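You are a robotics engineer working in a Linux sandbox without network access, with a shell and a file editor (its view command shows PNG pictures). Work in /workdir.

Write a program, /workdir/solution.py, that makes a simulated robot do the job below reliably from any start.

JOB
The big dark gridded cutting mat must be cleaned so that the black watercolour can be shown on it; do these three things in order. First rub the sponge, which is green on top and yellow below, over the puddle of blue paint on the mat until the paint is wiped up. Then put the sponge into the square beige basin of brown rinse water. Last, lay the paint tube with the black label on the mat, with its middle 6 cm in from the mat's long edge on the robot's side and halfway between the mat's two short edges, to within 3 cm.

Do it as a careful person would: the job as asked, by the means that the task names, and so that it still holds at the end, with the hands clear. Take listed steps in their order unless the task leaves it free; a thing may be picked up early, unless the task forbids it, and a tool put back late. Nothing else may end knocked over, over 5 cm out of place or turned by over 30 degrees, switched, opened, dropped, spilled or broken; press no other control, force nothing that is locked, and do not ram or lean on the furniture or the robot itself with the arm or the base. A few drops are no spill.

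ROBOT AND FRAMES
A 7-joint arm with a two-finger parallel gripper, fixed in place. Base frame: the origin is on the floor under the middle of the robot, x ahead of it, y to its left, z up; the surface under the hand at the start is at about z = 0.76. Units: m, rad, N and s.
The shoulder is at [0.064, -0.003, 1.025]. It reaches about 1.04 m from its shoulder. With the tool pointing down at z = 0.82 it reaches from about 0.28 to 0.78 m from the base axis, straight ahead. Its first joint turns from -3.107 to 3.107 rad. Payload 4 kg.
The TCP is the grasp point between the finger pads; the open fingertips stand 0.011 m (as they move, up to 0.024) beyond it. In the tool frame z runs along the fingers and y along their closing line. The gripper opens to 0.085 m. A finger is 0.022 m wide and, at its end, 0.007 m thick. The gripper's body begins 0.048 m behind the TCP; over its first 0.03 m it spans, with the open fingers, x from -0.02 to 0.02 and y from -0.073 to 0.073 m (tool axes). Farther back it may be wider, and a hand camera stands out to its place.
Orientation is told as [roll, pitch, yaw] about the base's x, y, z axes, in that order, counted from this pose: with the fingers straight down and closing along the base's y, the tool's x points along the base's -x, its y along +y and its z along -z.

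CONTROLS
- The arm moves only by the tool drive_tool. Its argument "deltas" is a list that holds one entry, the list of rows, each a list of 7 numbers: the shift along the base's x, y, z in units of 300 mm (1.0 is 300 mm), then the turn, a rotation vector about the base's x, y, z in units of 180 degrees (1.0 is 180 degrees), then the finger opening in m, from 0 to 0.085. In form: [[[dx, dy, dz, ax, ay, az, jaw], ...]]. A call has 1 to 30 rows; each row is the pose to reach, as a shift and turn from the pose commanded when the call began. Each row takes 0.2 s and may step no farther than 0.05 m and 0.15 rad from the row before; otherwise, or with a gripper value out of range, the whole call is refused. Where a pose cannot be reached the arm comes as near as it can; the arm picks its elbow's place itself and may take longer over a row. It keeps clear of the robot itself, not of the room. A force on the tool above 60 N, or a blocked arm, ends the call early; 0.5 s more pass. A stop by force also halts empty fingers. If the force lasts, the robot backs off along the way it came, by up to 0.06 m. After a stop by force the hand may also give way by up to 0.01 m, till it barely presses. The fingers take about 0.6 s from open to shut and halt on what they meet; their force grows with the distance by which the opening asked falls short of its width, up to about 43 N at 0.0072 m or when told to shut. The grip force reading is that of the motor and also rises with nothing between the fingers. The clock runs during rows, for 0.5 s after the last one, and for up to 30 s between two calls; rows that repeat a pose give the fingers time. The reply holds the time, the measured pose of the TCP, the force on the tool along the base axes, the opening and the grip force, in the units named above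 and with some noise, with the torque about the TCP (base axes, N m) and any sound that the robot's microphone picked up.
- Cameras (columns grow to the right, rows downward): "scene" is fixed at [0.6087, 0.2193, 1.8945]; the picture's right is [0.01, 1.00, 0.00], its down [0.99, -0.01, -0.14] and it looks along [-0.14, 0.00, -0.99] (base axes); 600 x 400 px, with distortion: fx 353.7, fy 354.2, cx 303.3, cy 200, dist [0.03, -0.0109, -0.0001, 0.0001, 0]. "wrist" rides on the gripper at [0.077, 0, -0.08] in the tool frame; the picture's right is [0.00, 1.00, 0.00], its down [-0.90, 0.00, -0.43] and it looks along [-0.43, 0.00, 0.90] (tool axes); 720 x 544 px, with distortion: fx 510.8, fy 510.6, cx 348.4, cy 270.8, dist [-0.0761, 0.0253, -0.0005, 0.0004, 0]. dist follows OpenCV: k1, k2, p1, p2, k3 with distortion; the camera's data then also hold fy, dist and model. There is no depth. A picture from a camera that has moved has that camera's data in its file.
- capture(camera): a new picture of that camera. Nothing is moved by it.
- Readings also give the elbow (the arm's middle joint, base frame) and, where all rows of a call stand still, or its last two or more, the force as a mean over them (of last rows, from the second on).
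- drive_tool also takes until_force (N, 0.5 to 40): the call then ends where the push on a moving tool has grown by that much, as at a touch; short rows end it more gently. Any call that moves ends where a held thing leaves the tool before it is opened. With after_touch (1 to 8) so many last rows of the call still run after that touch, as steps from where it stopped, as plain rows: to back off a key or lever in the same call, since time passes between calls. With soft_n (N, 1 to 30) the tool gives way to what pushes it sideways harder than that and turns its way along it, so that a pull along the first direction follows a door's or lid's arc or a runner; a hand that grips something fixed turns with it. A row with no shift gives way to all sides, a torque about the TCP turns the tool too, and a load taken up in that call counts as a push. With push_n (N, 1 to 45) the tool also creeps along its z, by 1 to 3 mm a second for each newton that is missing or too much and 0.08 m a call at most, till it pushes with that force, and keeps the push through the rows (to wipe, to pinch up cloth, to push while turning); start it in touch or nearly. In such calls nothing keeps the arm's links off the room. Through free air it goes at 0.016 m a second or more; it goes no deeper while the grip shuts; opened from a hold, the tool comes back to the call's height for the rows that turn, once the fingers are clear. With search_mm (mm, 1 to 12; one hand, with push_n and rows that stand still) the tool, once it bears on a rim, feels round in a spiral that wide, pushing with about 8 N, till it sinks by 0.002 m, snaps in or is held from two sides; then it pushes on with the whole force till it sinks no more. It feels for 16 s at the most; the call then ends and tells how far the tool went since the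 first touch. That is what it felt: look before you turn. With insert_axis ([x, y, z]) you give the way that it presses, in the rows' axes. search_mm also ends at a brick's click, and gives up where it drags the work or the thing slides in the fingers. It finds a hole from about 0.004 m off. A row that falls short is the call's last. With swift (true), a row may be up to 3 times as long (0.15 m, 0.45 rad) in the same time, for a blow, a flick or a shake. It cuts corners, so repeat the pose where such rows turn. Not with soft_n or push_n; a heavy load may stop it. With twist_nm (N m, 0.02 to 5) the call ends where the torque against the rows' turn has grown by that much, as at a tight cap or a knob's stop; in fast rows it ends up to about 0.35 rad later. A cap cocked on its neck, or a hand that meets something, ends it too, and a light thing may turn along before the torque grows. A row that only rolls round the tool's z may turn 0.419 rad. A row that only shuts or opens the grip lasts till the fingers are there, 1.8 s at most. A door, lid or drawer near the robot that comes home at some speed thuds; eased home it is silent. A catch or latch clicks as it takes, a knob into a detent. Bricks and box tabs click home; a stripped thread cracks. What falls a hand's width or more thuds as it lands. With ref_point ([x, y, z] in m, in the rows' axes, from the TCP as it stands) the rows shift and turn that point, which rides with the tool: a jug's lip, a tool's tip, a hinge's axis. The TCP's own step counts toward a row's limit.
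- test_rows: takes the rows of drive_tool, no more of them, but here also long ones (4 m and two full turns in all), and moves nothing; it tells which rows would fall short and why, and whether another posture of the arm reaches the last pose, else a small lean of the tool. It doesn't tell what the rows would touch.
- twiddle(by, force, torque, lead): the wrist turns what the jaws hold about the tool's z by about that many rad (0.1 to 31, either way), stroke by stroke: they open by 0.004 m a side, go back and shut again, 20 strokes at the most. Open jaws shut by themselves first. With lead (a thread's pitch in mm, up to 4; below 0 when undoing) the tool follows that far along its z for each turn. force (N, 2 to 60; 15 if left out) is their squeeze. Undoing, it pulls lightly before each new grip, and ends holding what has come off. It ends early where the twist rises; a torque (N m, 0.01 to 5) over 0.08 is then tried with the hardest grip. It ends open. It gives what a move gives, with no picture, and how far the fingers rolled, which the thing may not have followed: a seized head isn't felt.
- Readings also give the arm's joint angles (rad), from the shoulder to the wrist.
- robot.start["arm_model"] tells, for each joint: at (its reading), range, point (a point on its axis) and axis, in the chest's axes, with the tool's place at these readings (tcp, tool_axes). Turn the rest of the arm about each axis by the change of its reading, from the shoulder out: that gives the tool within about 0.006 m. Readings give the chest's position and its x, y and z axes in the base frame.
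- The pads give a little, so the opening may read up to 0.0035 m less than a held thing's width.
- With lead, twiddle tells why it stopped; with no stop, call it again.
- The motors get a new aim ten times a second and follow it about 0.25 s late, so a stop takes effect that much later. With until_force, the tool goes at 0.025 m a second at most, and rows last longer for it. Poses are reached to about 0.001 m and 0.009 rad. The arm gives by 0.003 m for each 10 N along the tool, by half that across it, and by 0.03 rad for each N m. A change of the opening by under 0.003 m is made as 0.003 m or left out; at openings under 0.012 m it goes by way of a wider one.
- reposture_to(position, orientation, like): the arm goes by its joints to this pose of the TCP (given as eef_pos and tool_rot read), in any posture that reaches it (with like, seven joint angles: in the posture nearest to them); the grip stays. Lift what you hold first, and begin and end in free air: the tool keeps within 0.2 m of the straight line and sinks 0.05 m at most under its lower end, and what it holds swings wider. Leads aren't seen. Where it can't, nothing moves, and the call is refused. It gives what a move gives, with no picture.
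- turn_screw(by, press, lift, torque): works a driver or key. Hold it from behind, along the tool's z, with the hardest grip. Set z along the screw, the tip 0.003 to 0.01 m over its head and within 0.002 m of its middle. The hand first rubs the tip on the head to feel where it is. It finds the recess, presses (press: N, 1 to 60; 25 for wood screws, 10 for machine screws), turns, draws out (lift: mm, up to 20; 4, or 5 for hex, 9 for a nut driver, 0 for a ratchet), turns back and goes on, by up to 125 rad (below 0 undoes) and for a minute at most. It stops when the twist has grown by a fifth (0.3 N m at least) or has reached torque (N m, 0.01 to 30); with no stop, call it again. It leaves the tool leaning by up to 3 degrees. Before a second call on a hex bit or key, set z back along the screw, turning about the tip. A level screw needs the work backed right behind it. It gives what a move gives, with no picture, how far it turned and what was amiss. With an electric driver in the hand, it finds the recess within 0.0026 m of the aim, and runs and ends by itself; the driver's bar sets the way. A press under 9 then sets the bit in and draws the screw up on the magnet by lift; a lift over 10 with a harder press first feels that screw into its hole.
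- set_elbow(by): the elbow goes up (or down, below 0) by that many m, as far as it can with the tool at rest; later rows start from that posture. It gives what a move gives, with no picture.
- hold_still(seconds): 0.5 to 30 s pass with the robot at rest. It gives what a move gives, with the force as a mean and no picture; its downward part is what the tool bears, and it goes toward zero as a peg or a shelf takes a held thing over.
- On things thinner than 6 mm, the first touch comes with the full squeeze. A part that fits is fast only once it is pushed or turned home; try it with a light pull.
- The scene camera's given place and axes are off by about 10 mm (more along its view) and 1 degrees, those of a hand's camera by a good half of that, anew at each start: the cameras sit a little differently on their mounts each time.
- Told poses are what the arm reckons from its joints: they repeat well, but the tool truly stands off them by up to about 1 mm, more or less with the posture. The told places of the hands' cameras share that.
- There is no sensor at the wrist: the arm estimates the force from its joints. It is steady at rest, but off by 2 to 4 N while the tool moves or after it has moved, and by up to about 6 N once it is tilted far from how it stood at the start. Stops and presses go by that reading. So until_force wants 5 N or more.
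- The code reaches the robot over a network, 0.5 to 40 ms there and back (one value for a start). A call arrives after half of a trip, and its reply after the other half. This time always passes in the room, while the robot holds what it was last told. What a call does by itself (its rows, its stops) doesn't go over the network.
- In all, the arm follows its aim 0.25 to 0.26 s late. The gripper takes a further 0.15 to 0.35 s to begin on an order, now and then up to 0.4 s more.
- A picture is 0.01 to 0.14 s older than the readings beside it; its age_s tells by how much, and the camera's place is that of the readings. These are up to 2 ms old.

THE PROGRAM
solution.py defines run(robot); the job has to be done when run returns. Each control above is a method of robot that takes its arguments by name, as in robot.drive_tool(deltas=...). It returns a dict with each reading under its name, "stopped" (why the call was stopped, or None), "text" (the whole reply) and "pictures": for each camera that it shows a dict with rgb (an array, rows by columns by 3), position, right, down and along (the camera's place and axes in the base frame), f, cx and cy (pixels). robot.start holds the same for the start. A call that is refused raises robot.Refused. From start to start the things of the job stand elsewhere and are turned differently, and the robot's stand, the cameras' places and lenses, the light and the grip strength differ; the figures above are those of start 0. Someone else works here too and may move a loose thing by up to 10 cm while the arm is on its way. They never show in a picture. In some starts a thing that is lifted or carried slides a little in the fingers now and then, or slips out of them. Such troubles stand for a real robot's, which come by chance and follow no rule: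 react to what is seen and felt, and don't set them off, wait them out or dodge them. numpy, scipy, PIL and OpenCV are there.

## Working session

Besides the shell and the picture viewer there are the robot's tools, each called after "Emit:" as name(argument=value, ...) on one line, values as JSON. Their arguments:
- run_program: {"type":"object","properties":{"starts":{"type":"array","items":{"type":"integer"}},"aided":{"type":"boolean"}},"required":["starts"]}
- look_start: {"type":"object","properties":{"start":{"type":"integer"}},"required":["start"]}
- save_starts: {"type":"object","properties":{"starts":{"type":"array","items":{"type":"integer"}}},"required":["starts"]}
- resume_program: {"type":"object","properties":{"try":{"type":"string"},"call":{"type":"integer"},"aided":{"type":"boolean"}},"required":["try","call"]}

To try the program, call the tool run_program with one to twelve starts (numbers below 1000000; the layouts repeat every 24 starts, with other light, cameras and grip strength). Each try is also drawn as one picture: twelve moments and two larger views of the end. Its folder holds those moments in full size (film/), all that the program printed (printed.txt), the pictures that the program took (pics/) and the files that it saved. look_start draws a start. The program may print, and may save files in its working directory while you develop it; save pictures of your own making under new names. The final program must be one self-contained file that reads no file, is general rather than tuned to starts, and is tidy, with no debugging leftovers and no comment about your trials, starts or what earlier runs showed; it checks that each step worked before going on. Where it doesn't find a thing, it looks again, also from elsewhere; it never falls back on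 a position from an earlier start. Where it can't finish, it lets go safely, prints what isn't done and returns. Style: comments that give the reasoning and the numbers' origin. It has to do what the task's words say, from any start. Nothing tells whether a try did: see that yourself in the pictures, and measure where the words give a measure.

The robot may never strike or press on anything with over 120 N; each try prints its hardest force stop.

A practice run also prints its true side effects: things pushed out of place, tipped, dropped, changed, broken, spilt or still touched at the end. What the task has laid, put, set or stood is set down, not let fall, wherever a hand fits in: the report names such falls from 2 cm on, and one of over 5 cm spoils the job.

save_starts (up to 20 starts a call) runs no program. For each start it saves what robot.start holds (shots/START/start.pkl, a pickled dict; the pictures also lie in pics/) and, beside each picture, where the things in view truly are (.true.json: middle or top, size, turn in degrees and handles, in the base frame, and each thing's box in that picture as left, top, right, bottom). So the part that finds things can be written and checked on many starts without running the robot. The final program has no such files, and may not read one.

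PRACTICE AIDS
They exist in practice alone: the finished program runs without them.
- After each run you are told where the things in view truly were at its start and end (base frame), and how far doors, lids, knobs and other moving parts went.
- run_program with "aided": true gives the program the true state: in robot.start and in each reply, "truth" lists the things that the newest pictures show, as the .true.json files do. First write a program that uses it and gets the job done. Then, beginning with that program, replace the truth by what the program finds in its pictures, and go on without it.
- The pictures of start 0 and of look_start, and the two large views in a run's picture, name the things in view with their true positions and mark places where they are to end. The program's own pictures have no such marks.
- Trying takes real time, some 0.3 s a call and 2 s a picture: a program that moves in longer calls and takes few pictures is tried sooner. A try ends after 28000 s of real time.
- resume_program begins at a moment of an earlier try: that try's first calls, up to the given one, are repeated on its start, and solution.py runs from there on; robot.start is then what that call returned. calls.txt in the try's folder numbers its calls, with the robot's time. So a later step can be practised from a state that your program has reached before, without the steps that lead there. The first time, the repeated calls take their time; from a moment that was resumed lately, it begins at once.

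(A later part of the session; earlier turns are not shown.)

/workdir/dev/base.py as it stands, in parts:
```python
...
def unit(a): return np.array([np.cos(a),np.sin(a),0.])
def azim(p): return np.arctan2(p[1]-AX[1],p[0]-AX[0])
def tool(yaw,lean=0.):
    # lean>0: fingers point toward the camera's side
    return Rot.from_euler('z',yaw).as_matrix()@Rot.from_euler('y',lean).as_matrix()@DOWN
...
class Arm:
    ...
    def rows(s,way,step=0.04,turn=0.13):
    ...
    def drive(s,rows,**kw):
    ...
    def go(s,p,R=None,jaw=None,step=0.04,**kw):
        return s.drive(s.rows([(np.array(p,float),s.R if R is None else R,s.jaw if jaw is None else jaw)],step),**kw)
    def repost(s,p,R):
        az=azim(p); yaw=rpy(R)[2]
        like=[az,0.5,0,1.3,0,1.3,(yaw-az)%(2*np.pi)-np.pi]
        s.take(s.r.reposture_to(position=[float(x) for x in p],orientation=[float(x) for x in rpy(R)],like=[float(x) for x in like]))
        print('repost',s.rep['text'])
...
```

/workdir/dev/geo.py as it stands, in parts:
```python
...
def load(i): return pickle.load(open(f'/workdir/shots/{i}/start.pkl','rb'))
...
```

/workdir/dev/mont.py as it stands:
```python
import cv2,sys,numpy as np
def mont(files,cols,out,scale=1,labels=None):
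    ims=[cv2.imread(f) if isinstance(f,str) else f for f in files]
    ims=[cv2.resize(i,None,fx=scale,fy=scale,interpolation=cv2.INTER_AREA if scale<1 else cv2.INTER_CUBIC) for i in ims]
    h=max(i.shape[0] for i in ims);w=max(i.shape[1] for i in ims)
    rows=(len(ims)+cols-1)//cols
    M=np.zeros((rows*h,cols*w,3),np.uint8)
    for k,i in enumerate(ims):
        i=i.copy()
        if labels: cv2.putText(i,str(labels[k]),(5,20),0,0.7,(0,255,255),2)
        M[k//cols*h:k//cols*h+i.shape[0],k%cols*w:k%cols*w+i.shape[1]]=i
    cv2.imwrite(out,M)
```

View /workdir/dev/m1.png

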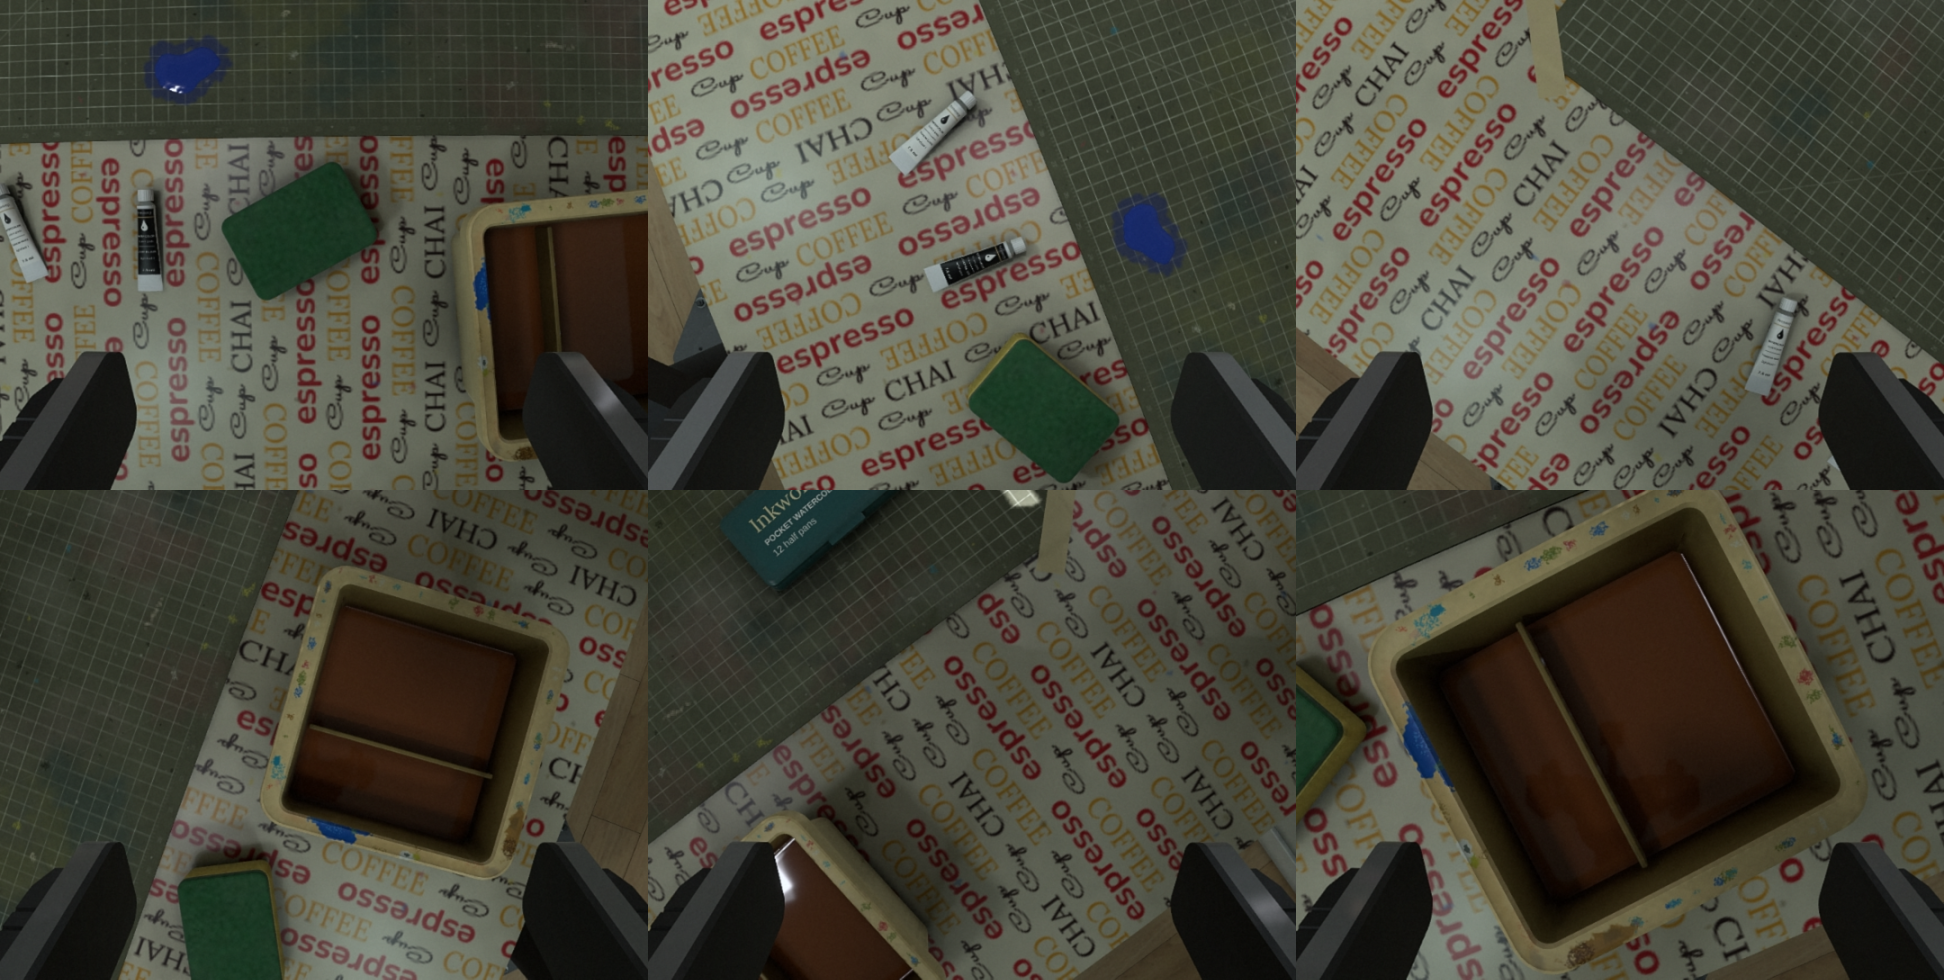

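View /workdir/dev/m2.png

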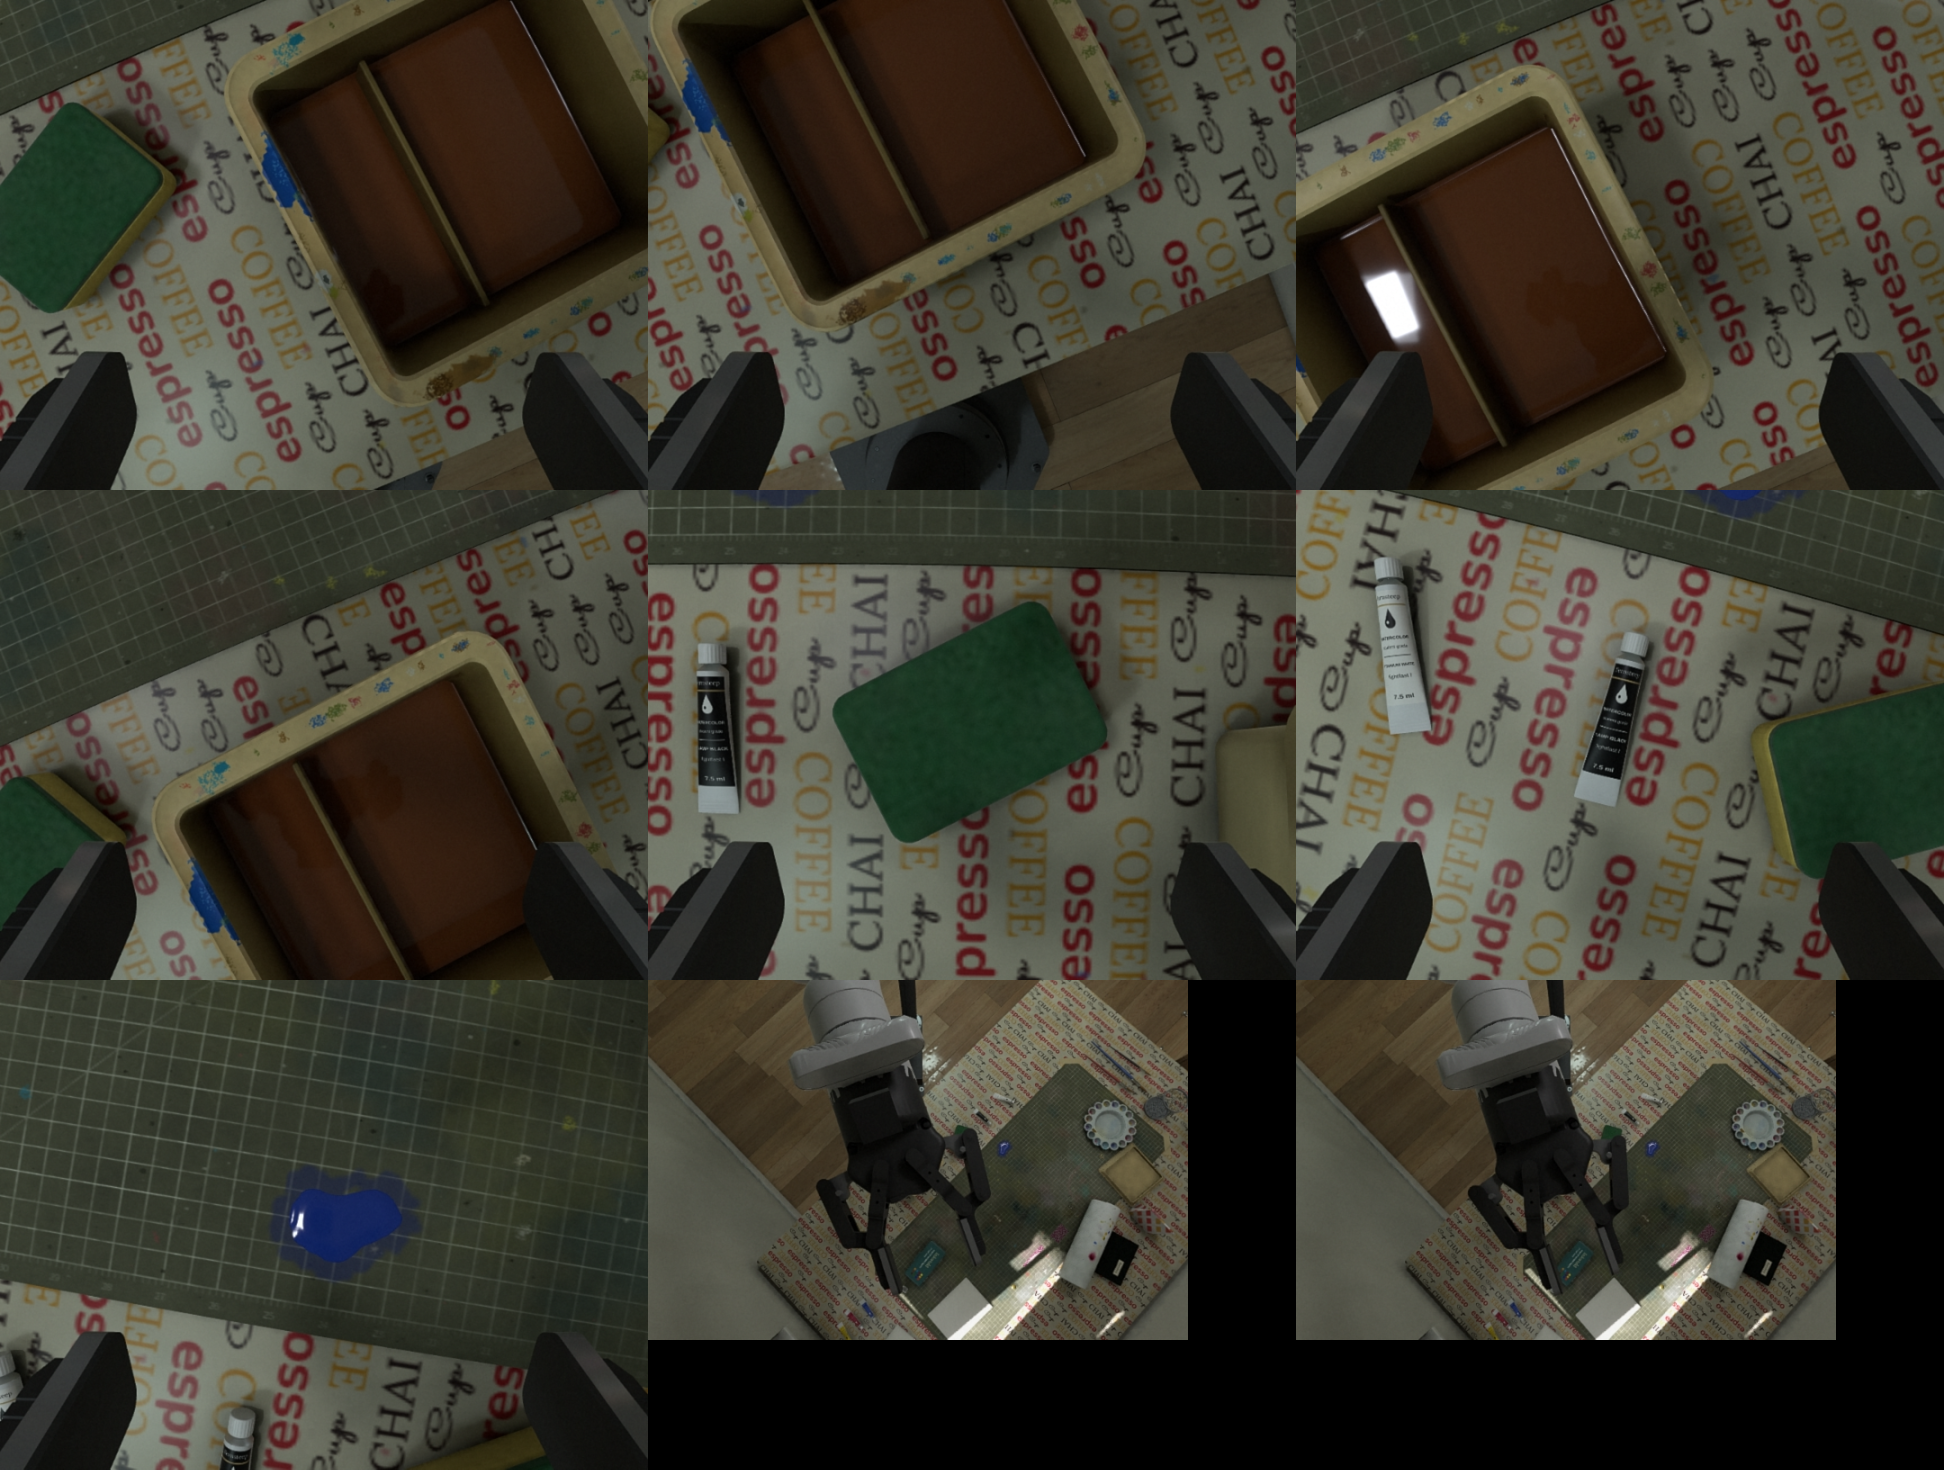

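```bash
cd /workdir/dev; cat > cal.py <<'E'
import numpy as np, cv2, json, glob
from scipy.spatial.transform import Rotation as Rot
from scipy.optimize import least_squares
TABLE_Z=0.76
class View:
    def __init__(s,pic,mount=np.zeros(6),hand=True):
        s.rgb=np.asarray(pic['rgb']); s.hand=hand
        s.K=np.array([[pic['f'],0,pic['cx']],[0,pic.get('fy',pic['f']),pic['cy']],[0,0,1.]])
        s.dist=np.array(pic.get('dist',np.zeros(5)),float)
        s.told=np.array(pic['position'],float),Rot.from_matrix(np.array([pic['right'],pic['down'],pic['along']],float).T).as_matrix()
        s.set(mount)
    def set(s,m):
        s.c=s.told[0]+s.told[1]@m[:3]; s.R=s.told[1]@Rot.from_rotvec(m[3:6]).as_matrix()
    def project(s,P):
        d=(np.asarray(P,float)-s.c)@s.R; z=np.maximum(d[...,2],1e-6); x=d[...,0]/z; y=d[...,1]/z
        k1,k2,p1,p2,k3=s.dist; r2=np.minimum(x*x+y*y,4); g=1+k1*r2+k2*r2*r2+k3*r2**3
        u=s.K[0,0]*(x*g+2*p1*x*y+p2*(r2+2*x*x))+s.K[0,2]; v=s.K[1,1]*(y*g+p1*(r2+2*y*y)+2*p2*x*y)+s.K[1,2]
        return np.where(r2<2,u,-1e3),np.where(r2<2,v,-1e3)
    def rays(s,uv):
        n=cv2.undistortPoints(np.asarray(uv,float).reshape(-1,1,2),s.K,s.dist).reshape(-1,2)
        return np.c_[n,np.ones(len(n))]
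    def onto(s,rays,z):
        d=rays@s.R.T; return s.c+d*((z-s.c[2])/d[:,2])[:,None]
    def top(s,c,ang,w,h,res,z):
        a=np.array([np.cos(ang),np.sin(ang),0]); b=np.array([np.sin(ang),-np.cos(ang),0])
        U,V=np.meshgrid((np.arange(int(w/res))-w/res/2)*res,(np.arange(int(h/res))-h/res/2)*res)
        P=np.array([c[0],c[1],z])+U[...,None]*a+V[...,None]*b
        u,v=s.project(P); H,W=s.rgb.shape[:2]
        ok=(u>=0)&(v>=0)&(u<=W-1)&(v<=H-1)
        if s.hand: ok&=~((v>320)&((u<220)|(u>500)))
        return cv2.remap(s.rgb,u.astype('f4'),v.astype('f4'),cv2.INTER_CUBIC),ok,P
def loadpic(path):
    p=json.load(open(path.replace('.png','.json'))); p['rgb']=cv2.imread(path)[...,::-1].copy(); return p
def matches(A,B,reach=22):
    mid=(A.onto(np.array([[0,0,1.]]),TABLE_Z)+B.onto(np.array([[0,0,1.]]),TABLE_Z))[0]/2
    a,oa,P=A.top(mid,0,0.6,0.6,0.001,TABLE_Z); b,ob,_=B.top(mid,0,0.6,0.6,0.001,TABLE_Z)
    ga,gb=[cv2.cvtColor(x,cv2.COLOR_RGB2GRAY).astype('f4') for x in (a,b)]
    h=14; m=cv2.erode((oa&ob).astype('u1'),np.ones((2*h+1,)*2,'u1')); e=h+reach+1; m[:e]=m[-e:]=0; m[:,:e]=m[:,-e:]=0
    pts=cv2.goodFeaturesToTrack(ga,150,0.03,10,mask=m,blockSize=7)
    pa,pb=[],[]
    for x,y in ([] if pts is None else pts[:,0].astype(int)):
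        sc=cv2.matchTemplate(gb[y-h-reach:y+h+reach+1,x-h-reach:x+h+reach+1],ga[y-h:y+h+1,x-h:x+h+1],cv2.TM_CCOEFF_NORMED)
        j,i=np.unravel_index(sc.argmax(),sc.shape)
        if sc[j,i]<0.8 or not(0<i<2*reach and 0<j<2*reach): continue
        f=lambda l,c,r:(l-r)/(2*(l-2*c+r))
        d=np.array([i-reach+f(*sc[j,i-1:i+2]),-(j-reach+f(*sc[j-1:j+2,i])),0])*0.001
        pa.append(P[y,x]); pb.append(P[y,x]+d)
    if not pa: return np.zeros((0,3)),np.zeros((0,3))
    return (np.array(pa)-A.c)@A.R,(np.array(pb)-B.c)@B.R
def calibrate(views,verbose=False):
    x=np.zeros(7)
    for reach in (24,6):
        M=[(A,B,*matches(A,B,reach)) for i,A in enumerate(views) for B in views[:i]]
        M=[m for m in M if len(m[2])>=8]
        def res(x):
            for v in views: v.set(x)
            r=[(A.onto(ra,TABLE_Z+x[6])-B.onto(rb,TABLE_Z+x[6]))[:,:2].ravel()/0.0005 for A,B,ra,rb in M]
            return np.concatenate(r+[x/np.array([.006]*3+[.01]*3+[.003])])
        for fs in (10,1):
            x=least_squares(res,x,loss='cauchy',f_scale=fs,x_scale=0.01).x
        r=res(x)
        if verbose: print(len(M),len(r)//2,np.round(x*1000,1),np.median(abs(r))*0.5)
    return x
E
python3 - <<'E'
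from cal import *; from mont import *
import time
f=sorted(glob.glob('../runs/005_start0/pics/*wrist.png'))
V=[View(loadpic(p)) for p in f]
for sub in [V[1:4],V[1:6],V[0:6],V]:
    for v in V: v.set(np.zeros(7))
    t=time.time();x=calibrate(sub,True);print(time.time()-t)
np.save('m0.npy',x)
ims=[]
for z in [0.84,0.81,0.80]:
  for v in [V[6],V[7],V[9],V[10]]:
    o,ok,P=v.top([0.493,0.179],np.radians(140),0.2,0.2,0.0005,z); o=np.clip(o[...,::-1]*1.6,0,255).astype('u1')
    for k in range(0,400,20): cv2.line(o,(k,195),(k,205),(0,255,0),1); cv2.line(o,(195,k),(205,k),(0,255,0),1)
    ims.append(o)
mont(ims,4,'m1.png')
s=sorted(glob.glob('../runs/005_start0/pics/*scene.png'))[1:]
ims=[]
for p in s:
    v=View(loadpic(p),hand=False); o,ok,P=v.top([0.6593-0.03*np.cos(.33),0.2203-0.03*np.sin(.33)],0.33+np.pi/2,0.2,0.2,0.0005,1.619)
    o=np.clip(o[...,::-1]*2.5,0,255).astype('u1')
    for k in range(0,400,20): cv2.line(o,(k,255),(k,265),(0,255,0),1); cv2.line(o,(195,k),(205,k),(0,255,0),1)
    ims.append(o)
mont(ims,4,'m2.png')
E
```

```text
3 280 [-1.6 -1.9 17.8 -8.7 -2.4 -3.2  0.5] 0.222708478239797
3 280 [ -1.5  -2.6  17.9 -10.2  -2.3  -3.3   0.5] 0.24553417450939863
0.9046204090118408
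7 570 [-3.4 -0.7 -3.5 -6.4  1.7 -2.5 22. ] 0.35384910598701413
2 76 [-5.6  1.9 -2.8 -5.1  2.4 -4.4 -0.6] 0.02657093317226522
2.397503614425659
12 1081 [-4.6  1.6 18.9  0.   4.5 -4.1  0.1] 0.34615260027504036
12 1010 [-4.3  1.2 19.1 -0.6  3.9 -4.  -0.1] 0.29582169791825264
3.7685835361480713
54 2983 [-3.2  0.8 18.6 -1.7  1.3 -2.8 -0.2] 0.3170100623143268
54 2742 [-3.2  0.6 18.5 -2.2  1.2 -3.   0.1] 0.3119404168836909
19.87048888206482
```

View /workdir/dev/m1.png

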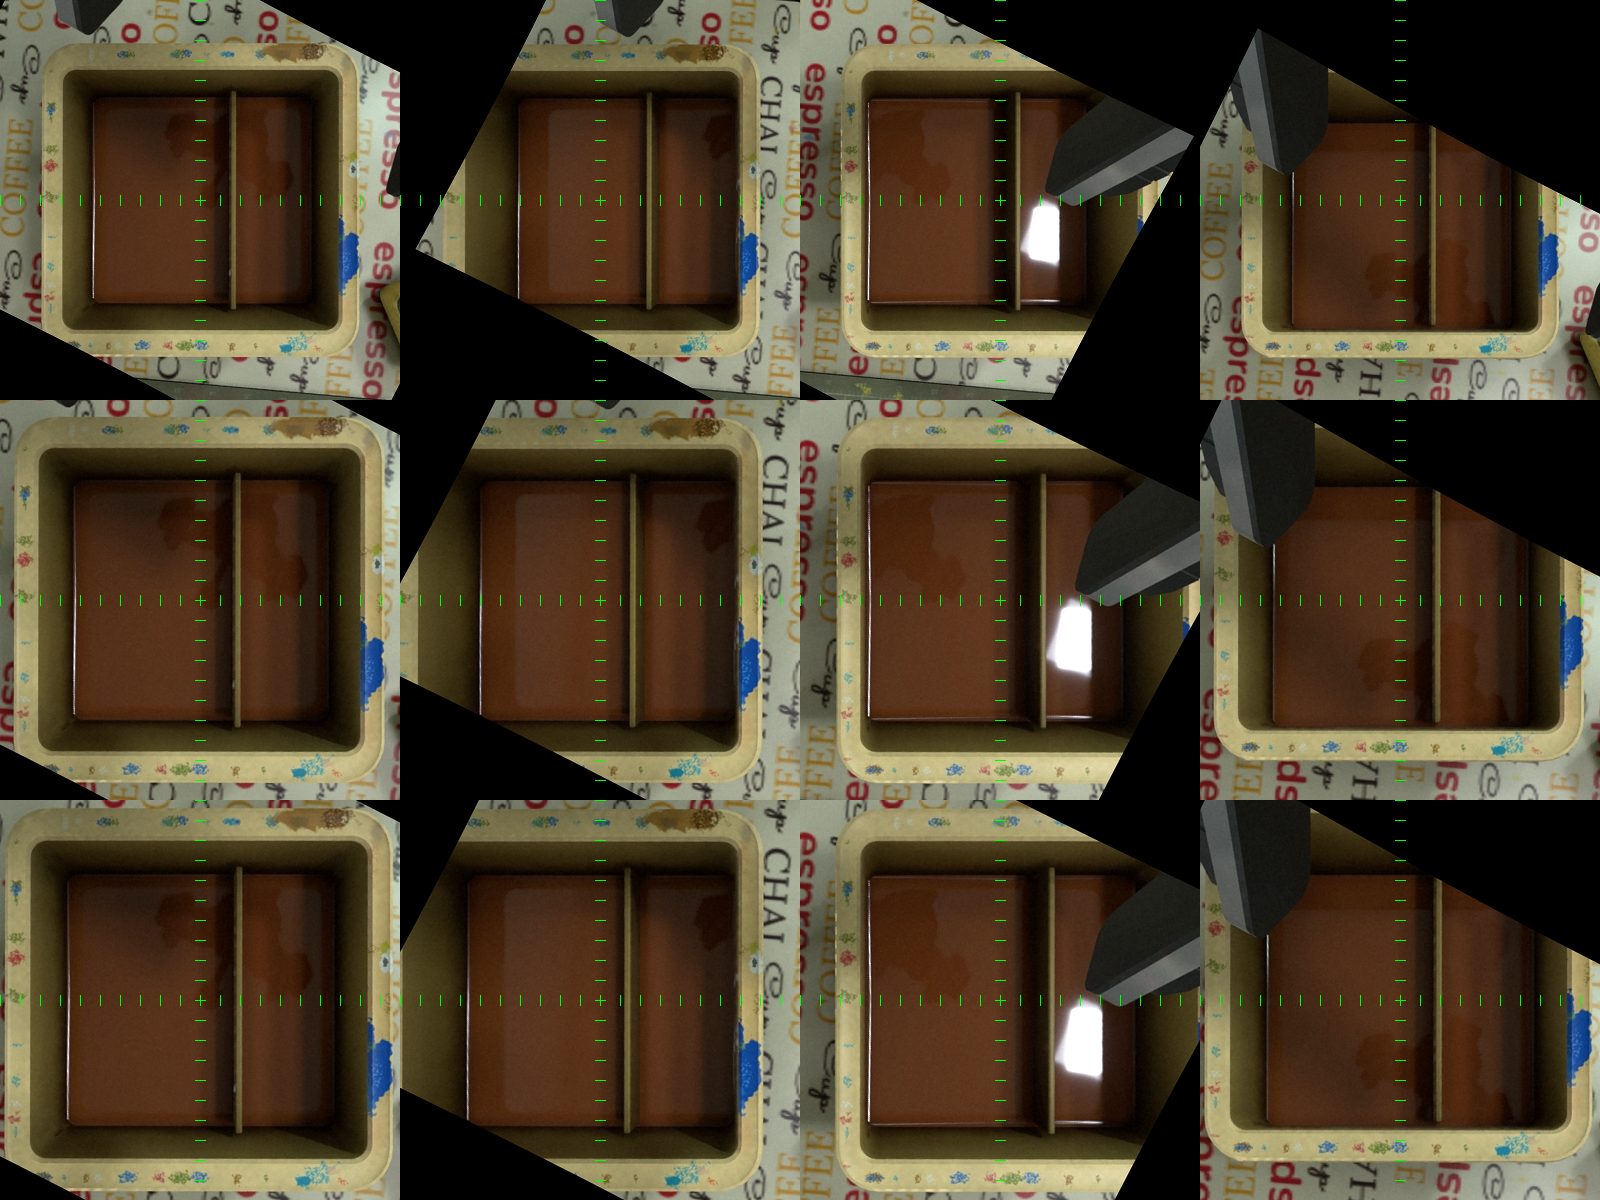

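View /workdir/dev/m2.png

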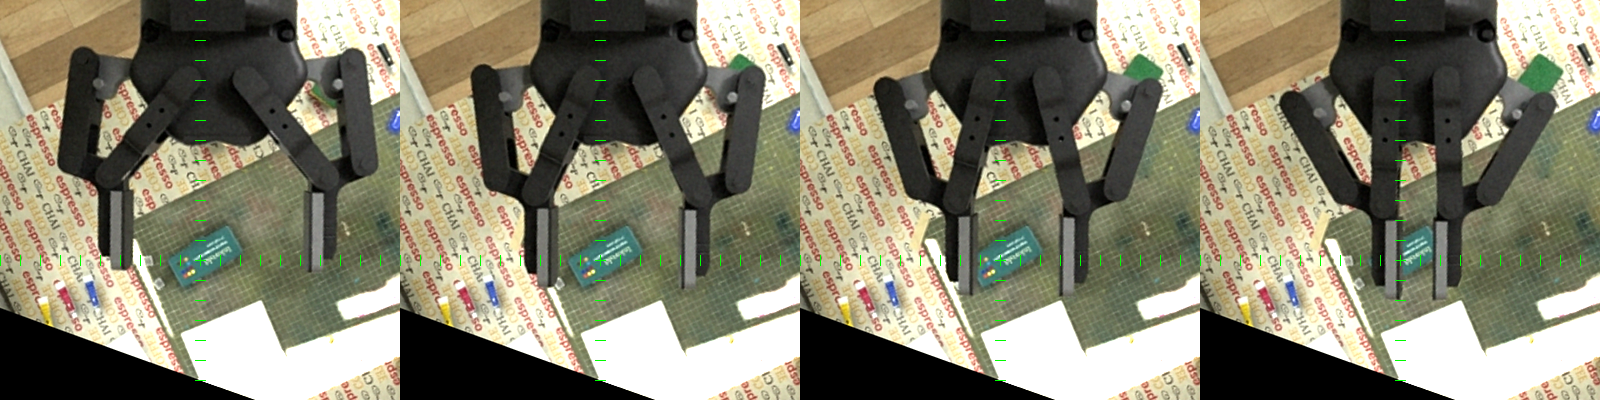

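```bash
cd /workdir; cat dev/base.py > solution.py; cat >> solution.py <<'E'
def T(rep): return {t['name']:t for t in rep['truth']}
def near(yaw,az):
    return yaw+np.pi*np.round((az-np.pi-yaw)/np.pi)
def run(robot):
    a=Arm(robot); t=T(robot.start)
    m=np.array(t['cutting mat']['top']); n=unit(np.pi/4); l=unit(3*np.pi/4)
    s=np.array(t['sponge']['centre']); C=np.array(t['sponge']['corners']); e=[C[1]-C[0],C[2]-C[1]]; e=max(e,key=np.linalg.norm)
    yaw=near(np.arctan2(e[1],e[0]),azim(s)); L=np.radians(12)
    R=tool(yaw,L)
    a.repost([s[0],s[1],1.0],R)
    a.go([s[0],s[1],0.84]); a.go([s[0],s[1],0.797],step=0.015)
    robot.capture(camera='wrist')
    for j in [0.06,0.055,0.05,0.045,0.04]:
        a.drive([(a.p,a.R,j)]*3); print(T(a.rep).get('sponge'))
    robot.capture(camera='wrist')
    a.go([s[0],s[1],0.87],step=0.02); print(T(robot.capture(camera='wrist')).get('sponge'))
    pud=m-0.14*n+0.113*l; yaw=azim(pud)-np.pi; R=tool(yaw,L)
    a.go([pud[0],pud[1],0.87],R)
    robot.capture(camera='wrist')
    a.go([pud[0],pud[1],0.805],R,step=0.02)
    for z in [0.801,0.799,0.797,0.795,0.793,0.791]:
        a.drive([(np.array([pud[0],pud[1],z]),R,a.jaw)]*3); print(T(a.rep).get('sponge'))
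    robot.capture(camera='wrist')
    u=unit(yaw); v=unit(yaw+np.pi/2); c=np.array([pud[0],pud[1],0.793])
    for k in range(2):
        a.drive(a.rows([(c+u*0.025,R,a.jaw),(c-u*0.025,R,a.jaw),(c+u*0.025,R,a.jaw),(c,R,a.jaw)],step=0.012)); print(T(a.rep).get('sponge'))
        robot.capture(camera='wrist')
        a.go(c+[0,0,0.10]+u*0.06,step=0.03); robot.capture(camera='wrist')
        a.go(c+[0,0,0.02]); a.go(c,step=0.01)
    a.go(c+[0,0,0.12],step=0.03)
    robot.capture(camera='scene')
E
cat > dev/last.py <<'E'
import sys,glob
from mont import *
R=sorted(glob.glob('/workdir/runs/*'))[-1] if len(sys.argv)<2 or sys.argv[1]=='-' else glob.glob('/workdir/runs/'+sys.argv[1]+'*')[0]
f=sorted(glob.glob(R+'/pics/*wrist.png'))[1:]
sl=eval('np.s_['+sys.argv[2]+']') if len(sys.argv)>2 else np.s_[:]
f=f[sl]
mont([np.clip(cv2.imread(x)*1.4,0,255).astype('u1') for x in f],4,'/workdir/dev/m1.png',float(sys.argv[3]) if len(sys.argv)>3 else 0.55,[x.split('/')[-1][:3] for x in f])
print(R,len(f))
E
```

```text
(no output)
```

Emit:
run_program(starts=[0], aided=true)

```text
start 0: the program ran to its end; ended at 49 s after 36 calls; force stops 0; side effects: sponge is still touched; picture: runs/006_start0/film.png
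truly, at the start (base frame, m): sponge middle [0.403, 0.352, 0.776]; brush basin middle [0.493, 0.179, 0.8], turned 140.0 degrees; black paint tube middle [0.316, 0.429, 0.764], turned -45.0 degrees; cutting mat top [0.601, 0.53, 0.762], turned -45.0 degrees; tube cap middle [0.342, 0.455, 0.768], turned -45.0 degrees; white paint tube middle [0.249, 0.507, 0.764], turned -25.0 degrees; tube cap middle [0.264, 0.54, 0.768], turned -25.0 degrees
truly, at the end (base frame, m): sponge middle [0.421, 0.508, 0.882]; brush basin middle [0.493, 0.179, 0.8], turned 140.0 degrees; black paint tube middle [0.316, 0.429, 0.764], turned -45.0 degrees; cutting mat top [0.601, 0.53, 0.762], turned -45.0 degrees; tube cap middle [0.264, 0.54, 0.768], turned -25.0 degrees; white paint tube middle [0.249, 0.507, 0.764], turned -25.0 degrees; dotted tape patch middle [0.727, 0.679, 0.762], turned -45.0 degrees; flower palette middle [0.353, 0.872, 0.77], turned -45.0 degrees; dotted tape strip middle [0.803, 0.586, 0.762], turned -45.0 degrees; paper towel roll middle [0.755, 0.753, 0.804], turned -28.0 degrees; stained paper towel middle [0.763, 0.772, 0.829], its own corners [[0.621, 0.799, 0.844], [0.864, 0.669, 0.84], [0.896, 0.728, 0.788], [0.653, 0.859, 0.79]], 67% lying open
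truly, parts that move: watercolour set lid turns from 0 (shut) to 184 (open) degrees: -0 at the start, -0 to -0 on the way, -0 at the end
12, 0.777], 'corners': [[0.475, 0.531, 0.766], [0.424, 0.566, 0.765], [0.373, 0.494, 0.765], [0.424, 0.458, 0.766]], 'top_z': 0.794}
drive 3 [0.4221 0.5119 0.7949] [-0.      0.001   0.0019] [0.787, 0.895, -0.311, 1.388, 0.386, 0.705, -0.278] F [1.3, -1.6, 13.6] w 0.042 8.7 None [] 3.1
{'name': 'sponge', 'centre': [0.424, 0.513, 0.777], 'corners': [[0.475, 0.531, 0.766], [0.424, 0.566, 0.765], [0.373, 0.494, 0.765], [0.424, 0.458, 0.766]], 'top_z': 0.794}
drive 3 [0.4225 0.5115 0.793 ] [0.0004 0.0006 0.002 ] [0.778, 0.899, -0.316, 1.389, 0.382, 0.698, -0.271] F [1.4, -1.0, 16.4] w 0.042 9.9 None [] 4.2
{'name': 'sponge', 'centre': [0.424, 0.512, 0.777], 'corners': [[0.475, 0.531, 0.766], [0.424, 0.566, 0.765], [0.373, 0.493, 0.765], [0.424, 0.458, 0.766]], 'top_z': 0.794}
drive 16 [0.419  0.5069 0.7899] [-0.0031 -0.004  -0.0031] [0.773, 0.901, -0.332, 1.398, 0.403, 0.705, -0.29] F [-1.6, -5.6, 13.7] w 0.042 9.3 None [] 13.5
{'name': 'sponge', 'centre': [0.417, 0.504, 0.777], 'corners': [[0.466, 0.52, 0.778], [0.415, 0.556, 0.789], [0.367, 0.486, 0.766], [0.417, 0.451, 0.767]], 'top_z': 0.796}
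drive 4 [0.3876 0.4616 0.8838] [ 0.0002 -0.0004 -0.0092] [0.714, 0.667, -0.389, 1.534, 0.342, 0.808, -0.264] F [0.8, -0.4, -1.9] w 0.0412 5.7 None [] 4.5
drive 3 [0.4219 0.5118 0.8132] [-0.0002  0.0009  0.0002] [0.771, 0.88, -0.34, 1.351, 0.377, 0.778, -0.262] F [2.0, -2.7, -0.1] w 0.0412 5.5 None [] 3.2
drive 3 [0.4231 0.5116 0.7981] [0.001  0.0007 0.0051] [0.777, 0.897, -0.328, 1.37, 0.387, 0.733, -0.271] F [2.0, -1.9, 6.4] w 0.0416 7.7 None [] 3.2
drive 16 [0.4193 0.5072 0.7927] [-0.0028 -0.0037 -0.0003] [0.782, 0.894, -0.314, 1.4, 0.384, 0.702, -0.281] F [-3.5, -8.7, 7.1] w 0.042 8.6 None [] 10.5
{'name': 'sponge', 'centre': [0.417, 0.503, 0.778], 'corners': [[0.466, 0.52, 0.788], [0.416, 0.555, 0.789], [0.366, 0.485, 0.768], [0.416, 0.449, 0.769]], 'top_z': 0.798}
drive 4 [0.3892 0.4644 0.8883] [ 0.0018  0.0024 -0.0047] [0.714, 0.661, -0.391, 1.531, 0.346, 0.805, -0.274] F [1.2, -0.8, -0.5] w 0.0412 5.5 None [] 3.7
drive 3 [0.4223 0.5116 0.8129] [ 0.0002  0.0007 -0.0001] [0.771, 0.874, -0.339, 1.367, 0.384, 0.756, -0.276] F [0.8, -1.4, -1.4] w 0.0412 5.4 None [] 2.6
drive 2 [0.4232 0.5118 0.7978] [0.0011 0.0009 0.0048] [0.777, 0.892, -0.325, 1.388, 0.394, 0.709, -0.288] F [0.7, -1.7, 7.0] w 0.0416 7.7 None [] 2.0
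drive 4 [0.421  0.5087 0.9081] [-0.0011 -0.0022 -0.0049] [0.752, 0.75, -0.38, 1.281, 0.326, 0.962, -0.225] F [-0.1, -1.9, -1.2] w 0.0412 5.4 None [] 3.2
```

```bash
cd /workdir/dev; R=$(ls -d ../runs/*| tail -1); sed -e "s/\[[^]]*, [^]]*, [^]]*, [^]]*, [^]]*, [^]]*, [0-9.-]*\] F/F/" $R/printed.txt | tail -n +12 | cut -c1-200 | head -22; python3 last.py
```

```text
drive 4 [0.4033 0.3514 0.8394] [ 0.0003 -0.0006 -0.0006] F [1.1, -2.7, -1.8] w 0.0852 0.0 None [] 1.8
drive 3 [0.4034 0.3523 0.7974] [0.0004 0.0003 0.0004] F [0.7, -1.4, -1.4] w 0.0852 0.1 None [] 1.3
drive 3 [0.4029 0.3524 0.7987] [-0.0005  0.0001  0.0013] F [1.4, -1.8, -1.1] w 0.0608 1.4 None [] 3.5
{'name': 'sponge', 'centre': [0.403, 0.352, 0.776], 'corners': [[0.455, 0.367, 0.763], [0.369, 0.393, 0.763], [0.351, 0.336, 0.763], [0.437, 0.31, 0.779]], 'top_z': 0.792}
drive 3 [0.4029 0.3523 0.7989] [ 0.     -0.0001  0.0002] F [0.8, -0.5, -0.1] w 0.0552 3.4 None [] 3.6
{'name': 'sponge', 'centre': [0.403, 0.352, 0.776], 'corners': [[0.455, 0.367, 0.763], [0.369, 0.394, 0.763], [0.351, 0.336, 0.763], [0.437, 0.31, 0.763]], 'top_z': 0.792}
drive 3 [0.4028 0.3526 0.7995] [-0.0001  0.0003  0.0006] F [0.3, -0.9, 0.6] w 0.0508 4.3 None [] 5.6
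{'name': 'sponge', 'centre': [0.403, 0.352, 0.776], 'corners': [[0.455, 0.367, 0.763], [0.369, 0.394, 0.763], [0.352, 0.336, 0.763], [0.437, 0.31, 0.763]], 'top_z': 0.792}
drive 3 [0.4028 0.3526 0.8   ] [0.     0.     0.0005] F [-0.4, -0.2, 2.1] w 0.0444 5.7 None [] 4.4
{'name': 'sponge', 'centre': [0.403, 0.352, 0.776], 'corners': [[0.454, 0.368, 0.763], [0.37, 0.394, 0.764], [0.352, 0.335, 0.764], [0.436, 0.309, 0.763]], 'top_z': 0.792}
drive 3 [0.4028 0.3527 0.8004] [0.     0.0001 0.0004] F [-1.1, -0.9, 3.2] w 0.04 7.4 None [] 4.9
{'name': 'sponge', 'centre': [0.403, 0.352, 0.776], 'corners': [[0.454, 0.368, 0.763], [0.37, 0.394, 0.764], [0.352, 0.335, 0.764], [0.436, 0.309, 0.764]], 'top_z': 0.792}
drive 4 [0.403  0.3511 0.8677] [ 0.     -0.0009 -0.0023] F [0.8, -0.8, -3.0] w 0.0396 4.4 None [] 3.8
{'name': 'sponge', 'centre': [0.404, 0.35, 0.837], 'corners': [[0.455, 0.368, 0.826], [0.372, 0.393, 0.824], [0.354, 0.332, 0.824], [0.436, 0.307, 0.826]], 'top_z': 0.856}
drive 10 [0.4219 0.5108 0.8697] [-0.0002 -0.0001 -0.0003] F [-0.9, -3.7, -1.4] w 0.0396 4.7 None [] 6.9
drive 4 [0.4227 0.5119 0.8067] [0.0006 0.001  0.0017] F [0.9, -1.5, 4.0] w 0.0396 5.9 None [] 4.1
drive 3 [0.4232 0.5115 0.803 ] [0.0011 0.0006 0.002 ] F [2.1, -2.0, 6.1] w 0.04 6.6 None [] 4.5
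{'name': 'sponge', 'centre': [0.424, 0.512, 0.778], 'corners': [[0.475, 0.53, 0.766], [0.424, 0.566, 0.766], [0.373, 0.494, 0.766], [0.424, 0.458, 0.766]], 'top_z': 0.795}
drive 3 [0.4227 0.5114 0.8005] [0.0006 0.0005 0.0015] F [1.4, -1.5, 7.8] w 0.04 7.0 None [] 4.6
{'name': 'sponge', 'centre': [0.424, 0.512, 0.778], 'corners': [[0.475, 0.53, 0.766], [0.424, 0.566, 0.766], [0.373, 0.494, 0.765], [0.424, 0.458, 0.766]], 'top_z': 0.794}
drive 3 [0.4225 0.5111 0.798 ] [0.0004 0.0002 0.001 ] F [1.8, -0.3, 9.3] w 0.0416 7.6 None [] 6.7
{'name': 'sponge', 'centre': [0.424, 0.512, 0.777], 'corners': [[0.475, 0.531, 0.766], [0.424, 0.566, 0.766], [0.373, 0.494, 0.765], [0.424, 0.458, 0.766]], 'top_z': 0.794}
/workdir/runs/006_start0 9
```

View /workdir/dev/m1.png

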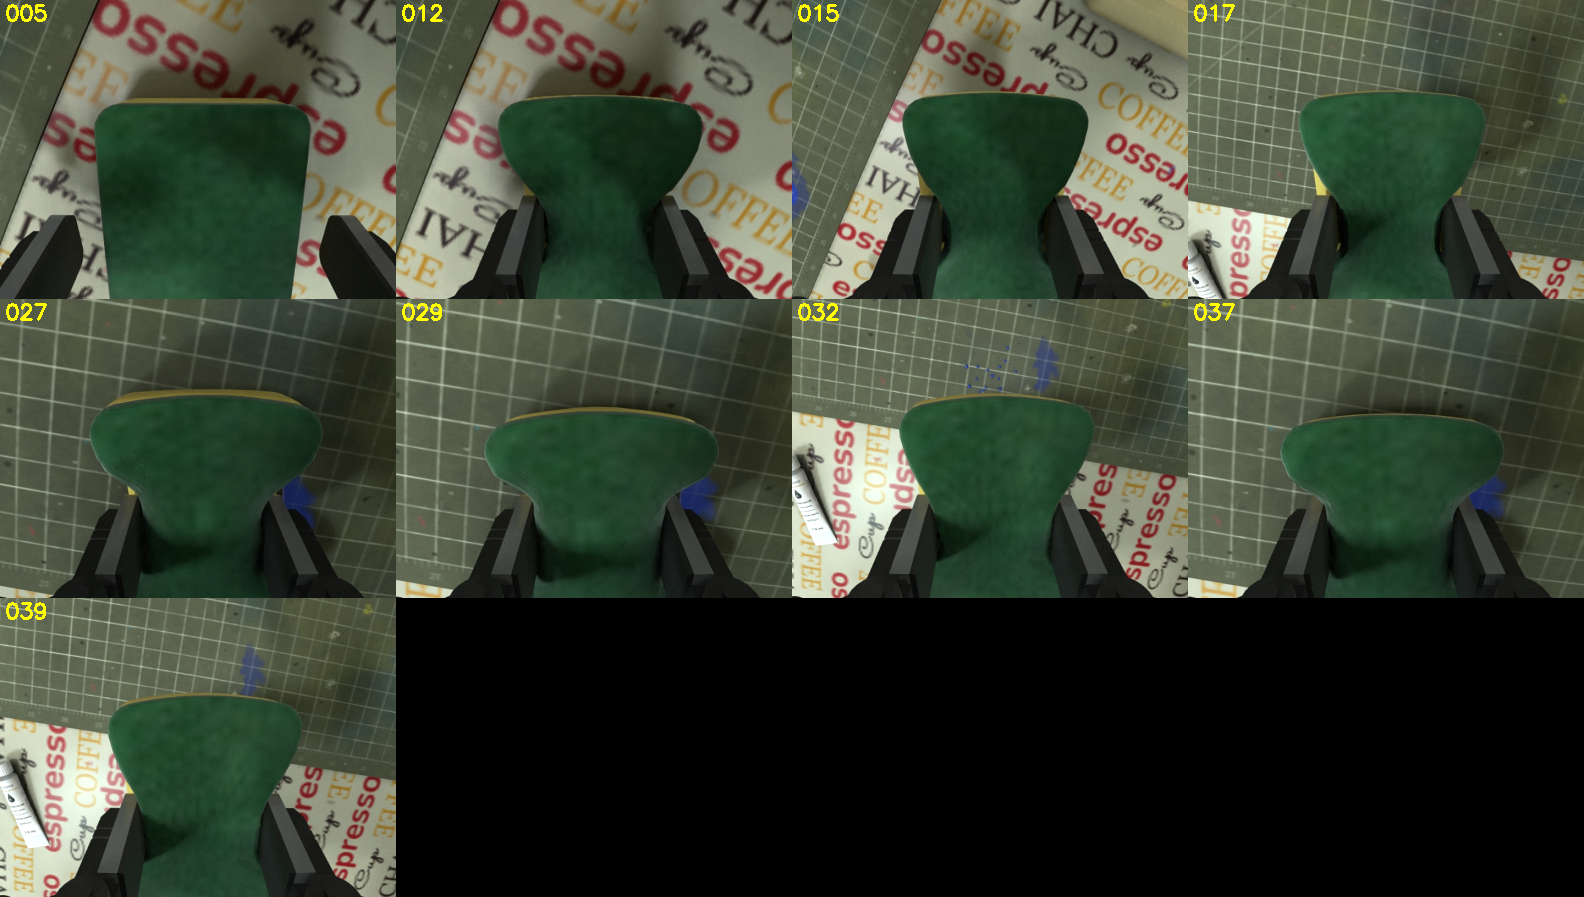

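```bash
cd /workdir; tail -4 runs/006_start0/calls.txt | cut -c1-200; cat dev/base.py > solution.py; cat >> solution.py <<'E'
def T(rep): return {t['name']:t for t in rep['truth']}
def near(yaw,az):
    return yaw+np.pi*np.round((az-np.pi-yaw)/np.pi)
def show(rep):
    t=T(rep); print('   ',[ (k,t[k].get('centre'),t[k].get('top_z'),t[k].get('yaw'),t[k].get('tilt')) for k in ('sponge','brush basin') if k in t], rep['wrist_torque'] if 'wrist_torque' in rep else '')
def run(robot):
    a=Arm(robot); a.jaw=0.04
    b=np.array([0.493,0.179,0]); by=np.radians(140); c=b-0.0245*unit(by)
    yaw=near(by+np.pi/2,azim(c)); R=tool(yaw,np.radians(12))
    a.go([a.p[0],a.p[1],0.93]); a.go(c+[0,0,0.93],R); a.go(c+[0,0,0.89],R)
    robot.capture(camera='wrist'); show(robot.capture(camera='scene'))
    for z in [0.85,0.83,0.82,0.815,0.81,0.805,0.80,0.795]:
        rep=a.go(c+[0,0,z],R,step=0.005,until_force=5); show(rep)
        if rep['stopped']: print(rep['text']); break
    robot.capture(camera='wrist')
    for j in [0.05,0.055,0.06,0.064]:
        show(a.drive([(a.p,a.R,j)]*3))
    robot.capture(camera='wrist')
    show(a.go(c+[0,0,0.83],R,step=0.005))
    show(a.go(c+[0,0,0.93],R,step=0.02))
    robot.capture(camera='wrist')
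E
```

```text
33 47.2 s drive_tool
34 48.1 s drive_tool
35 49.4 s drive_tool
36 49.4 s capture
```

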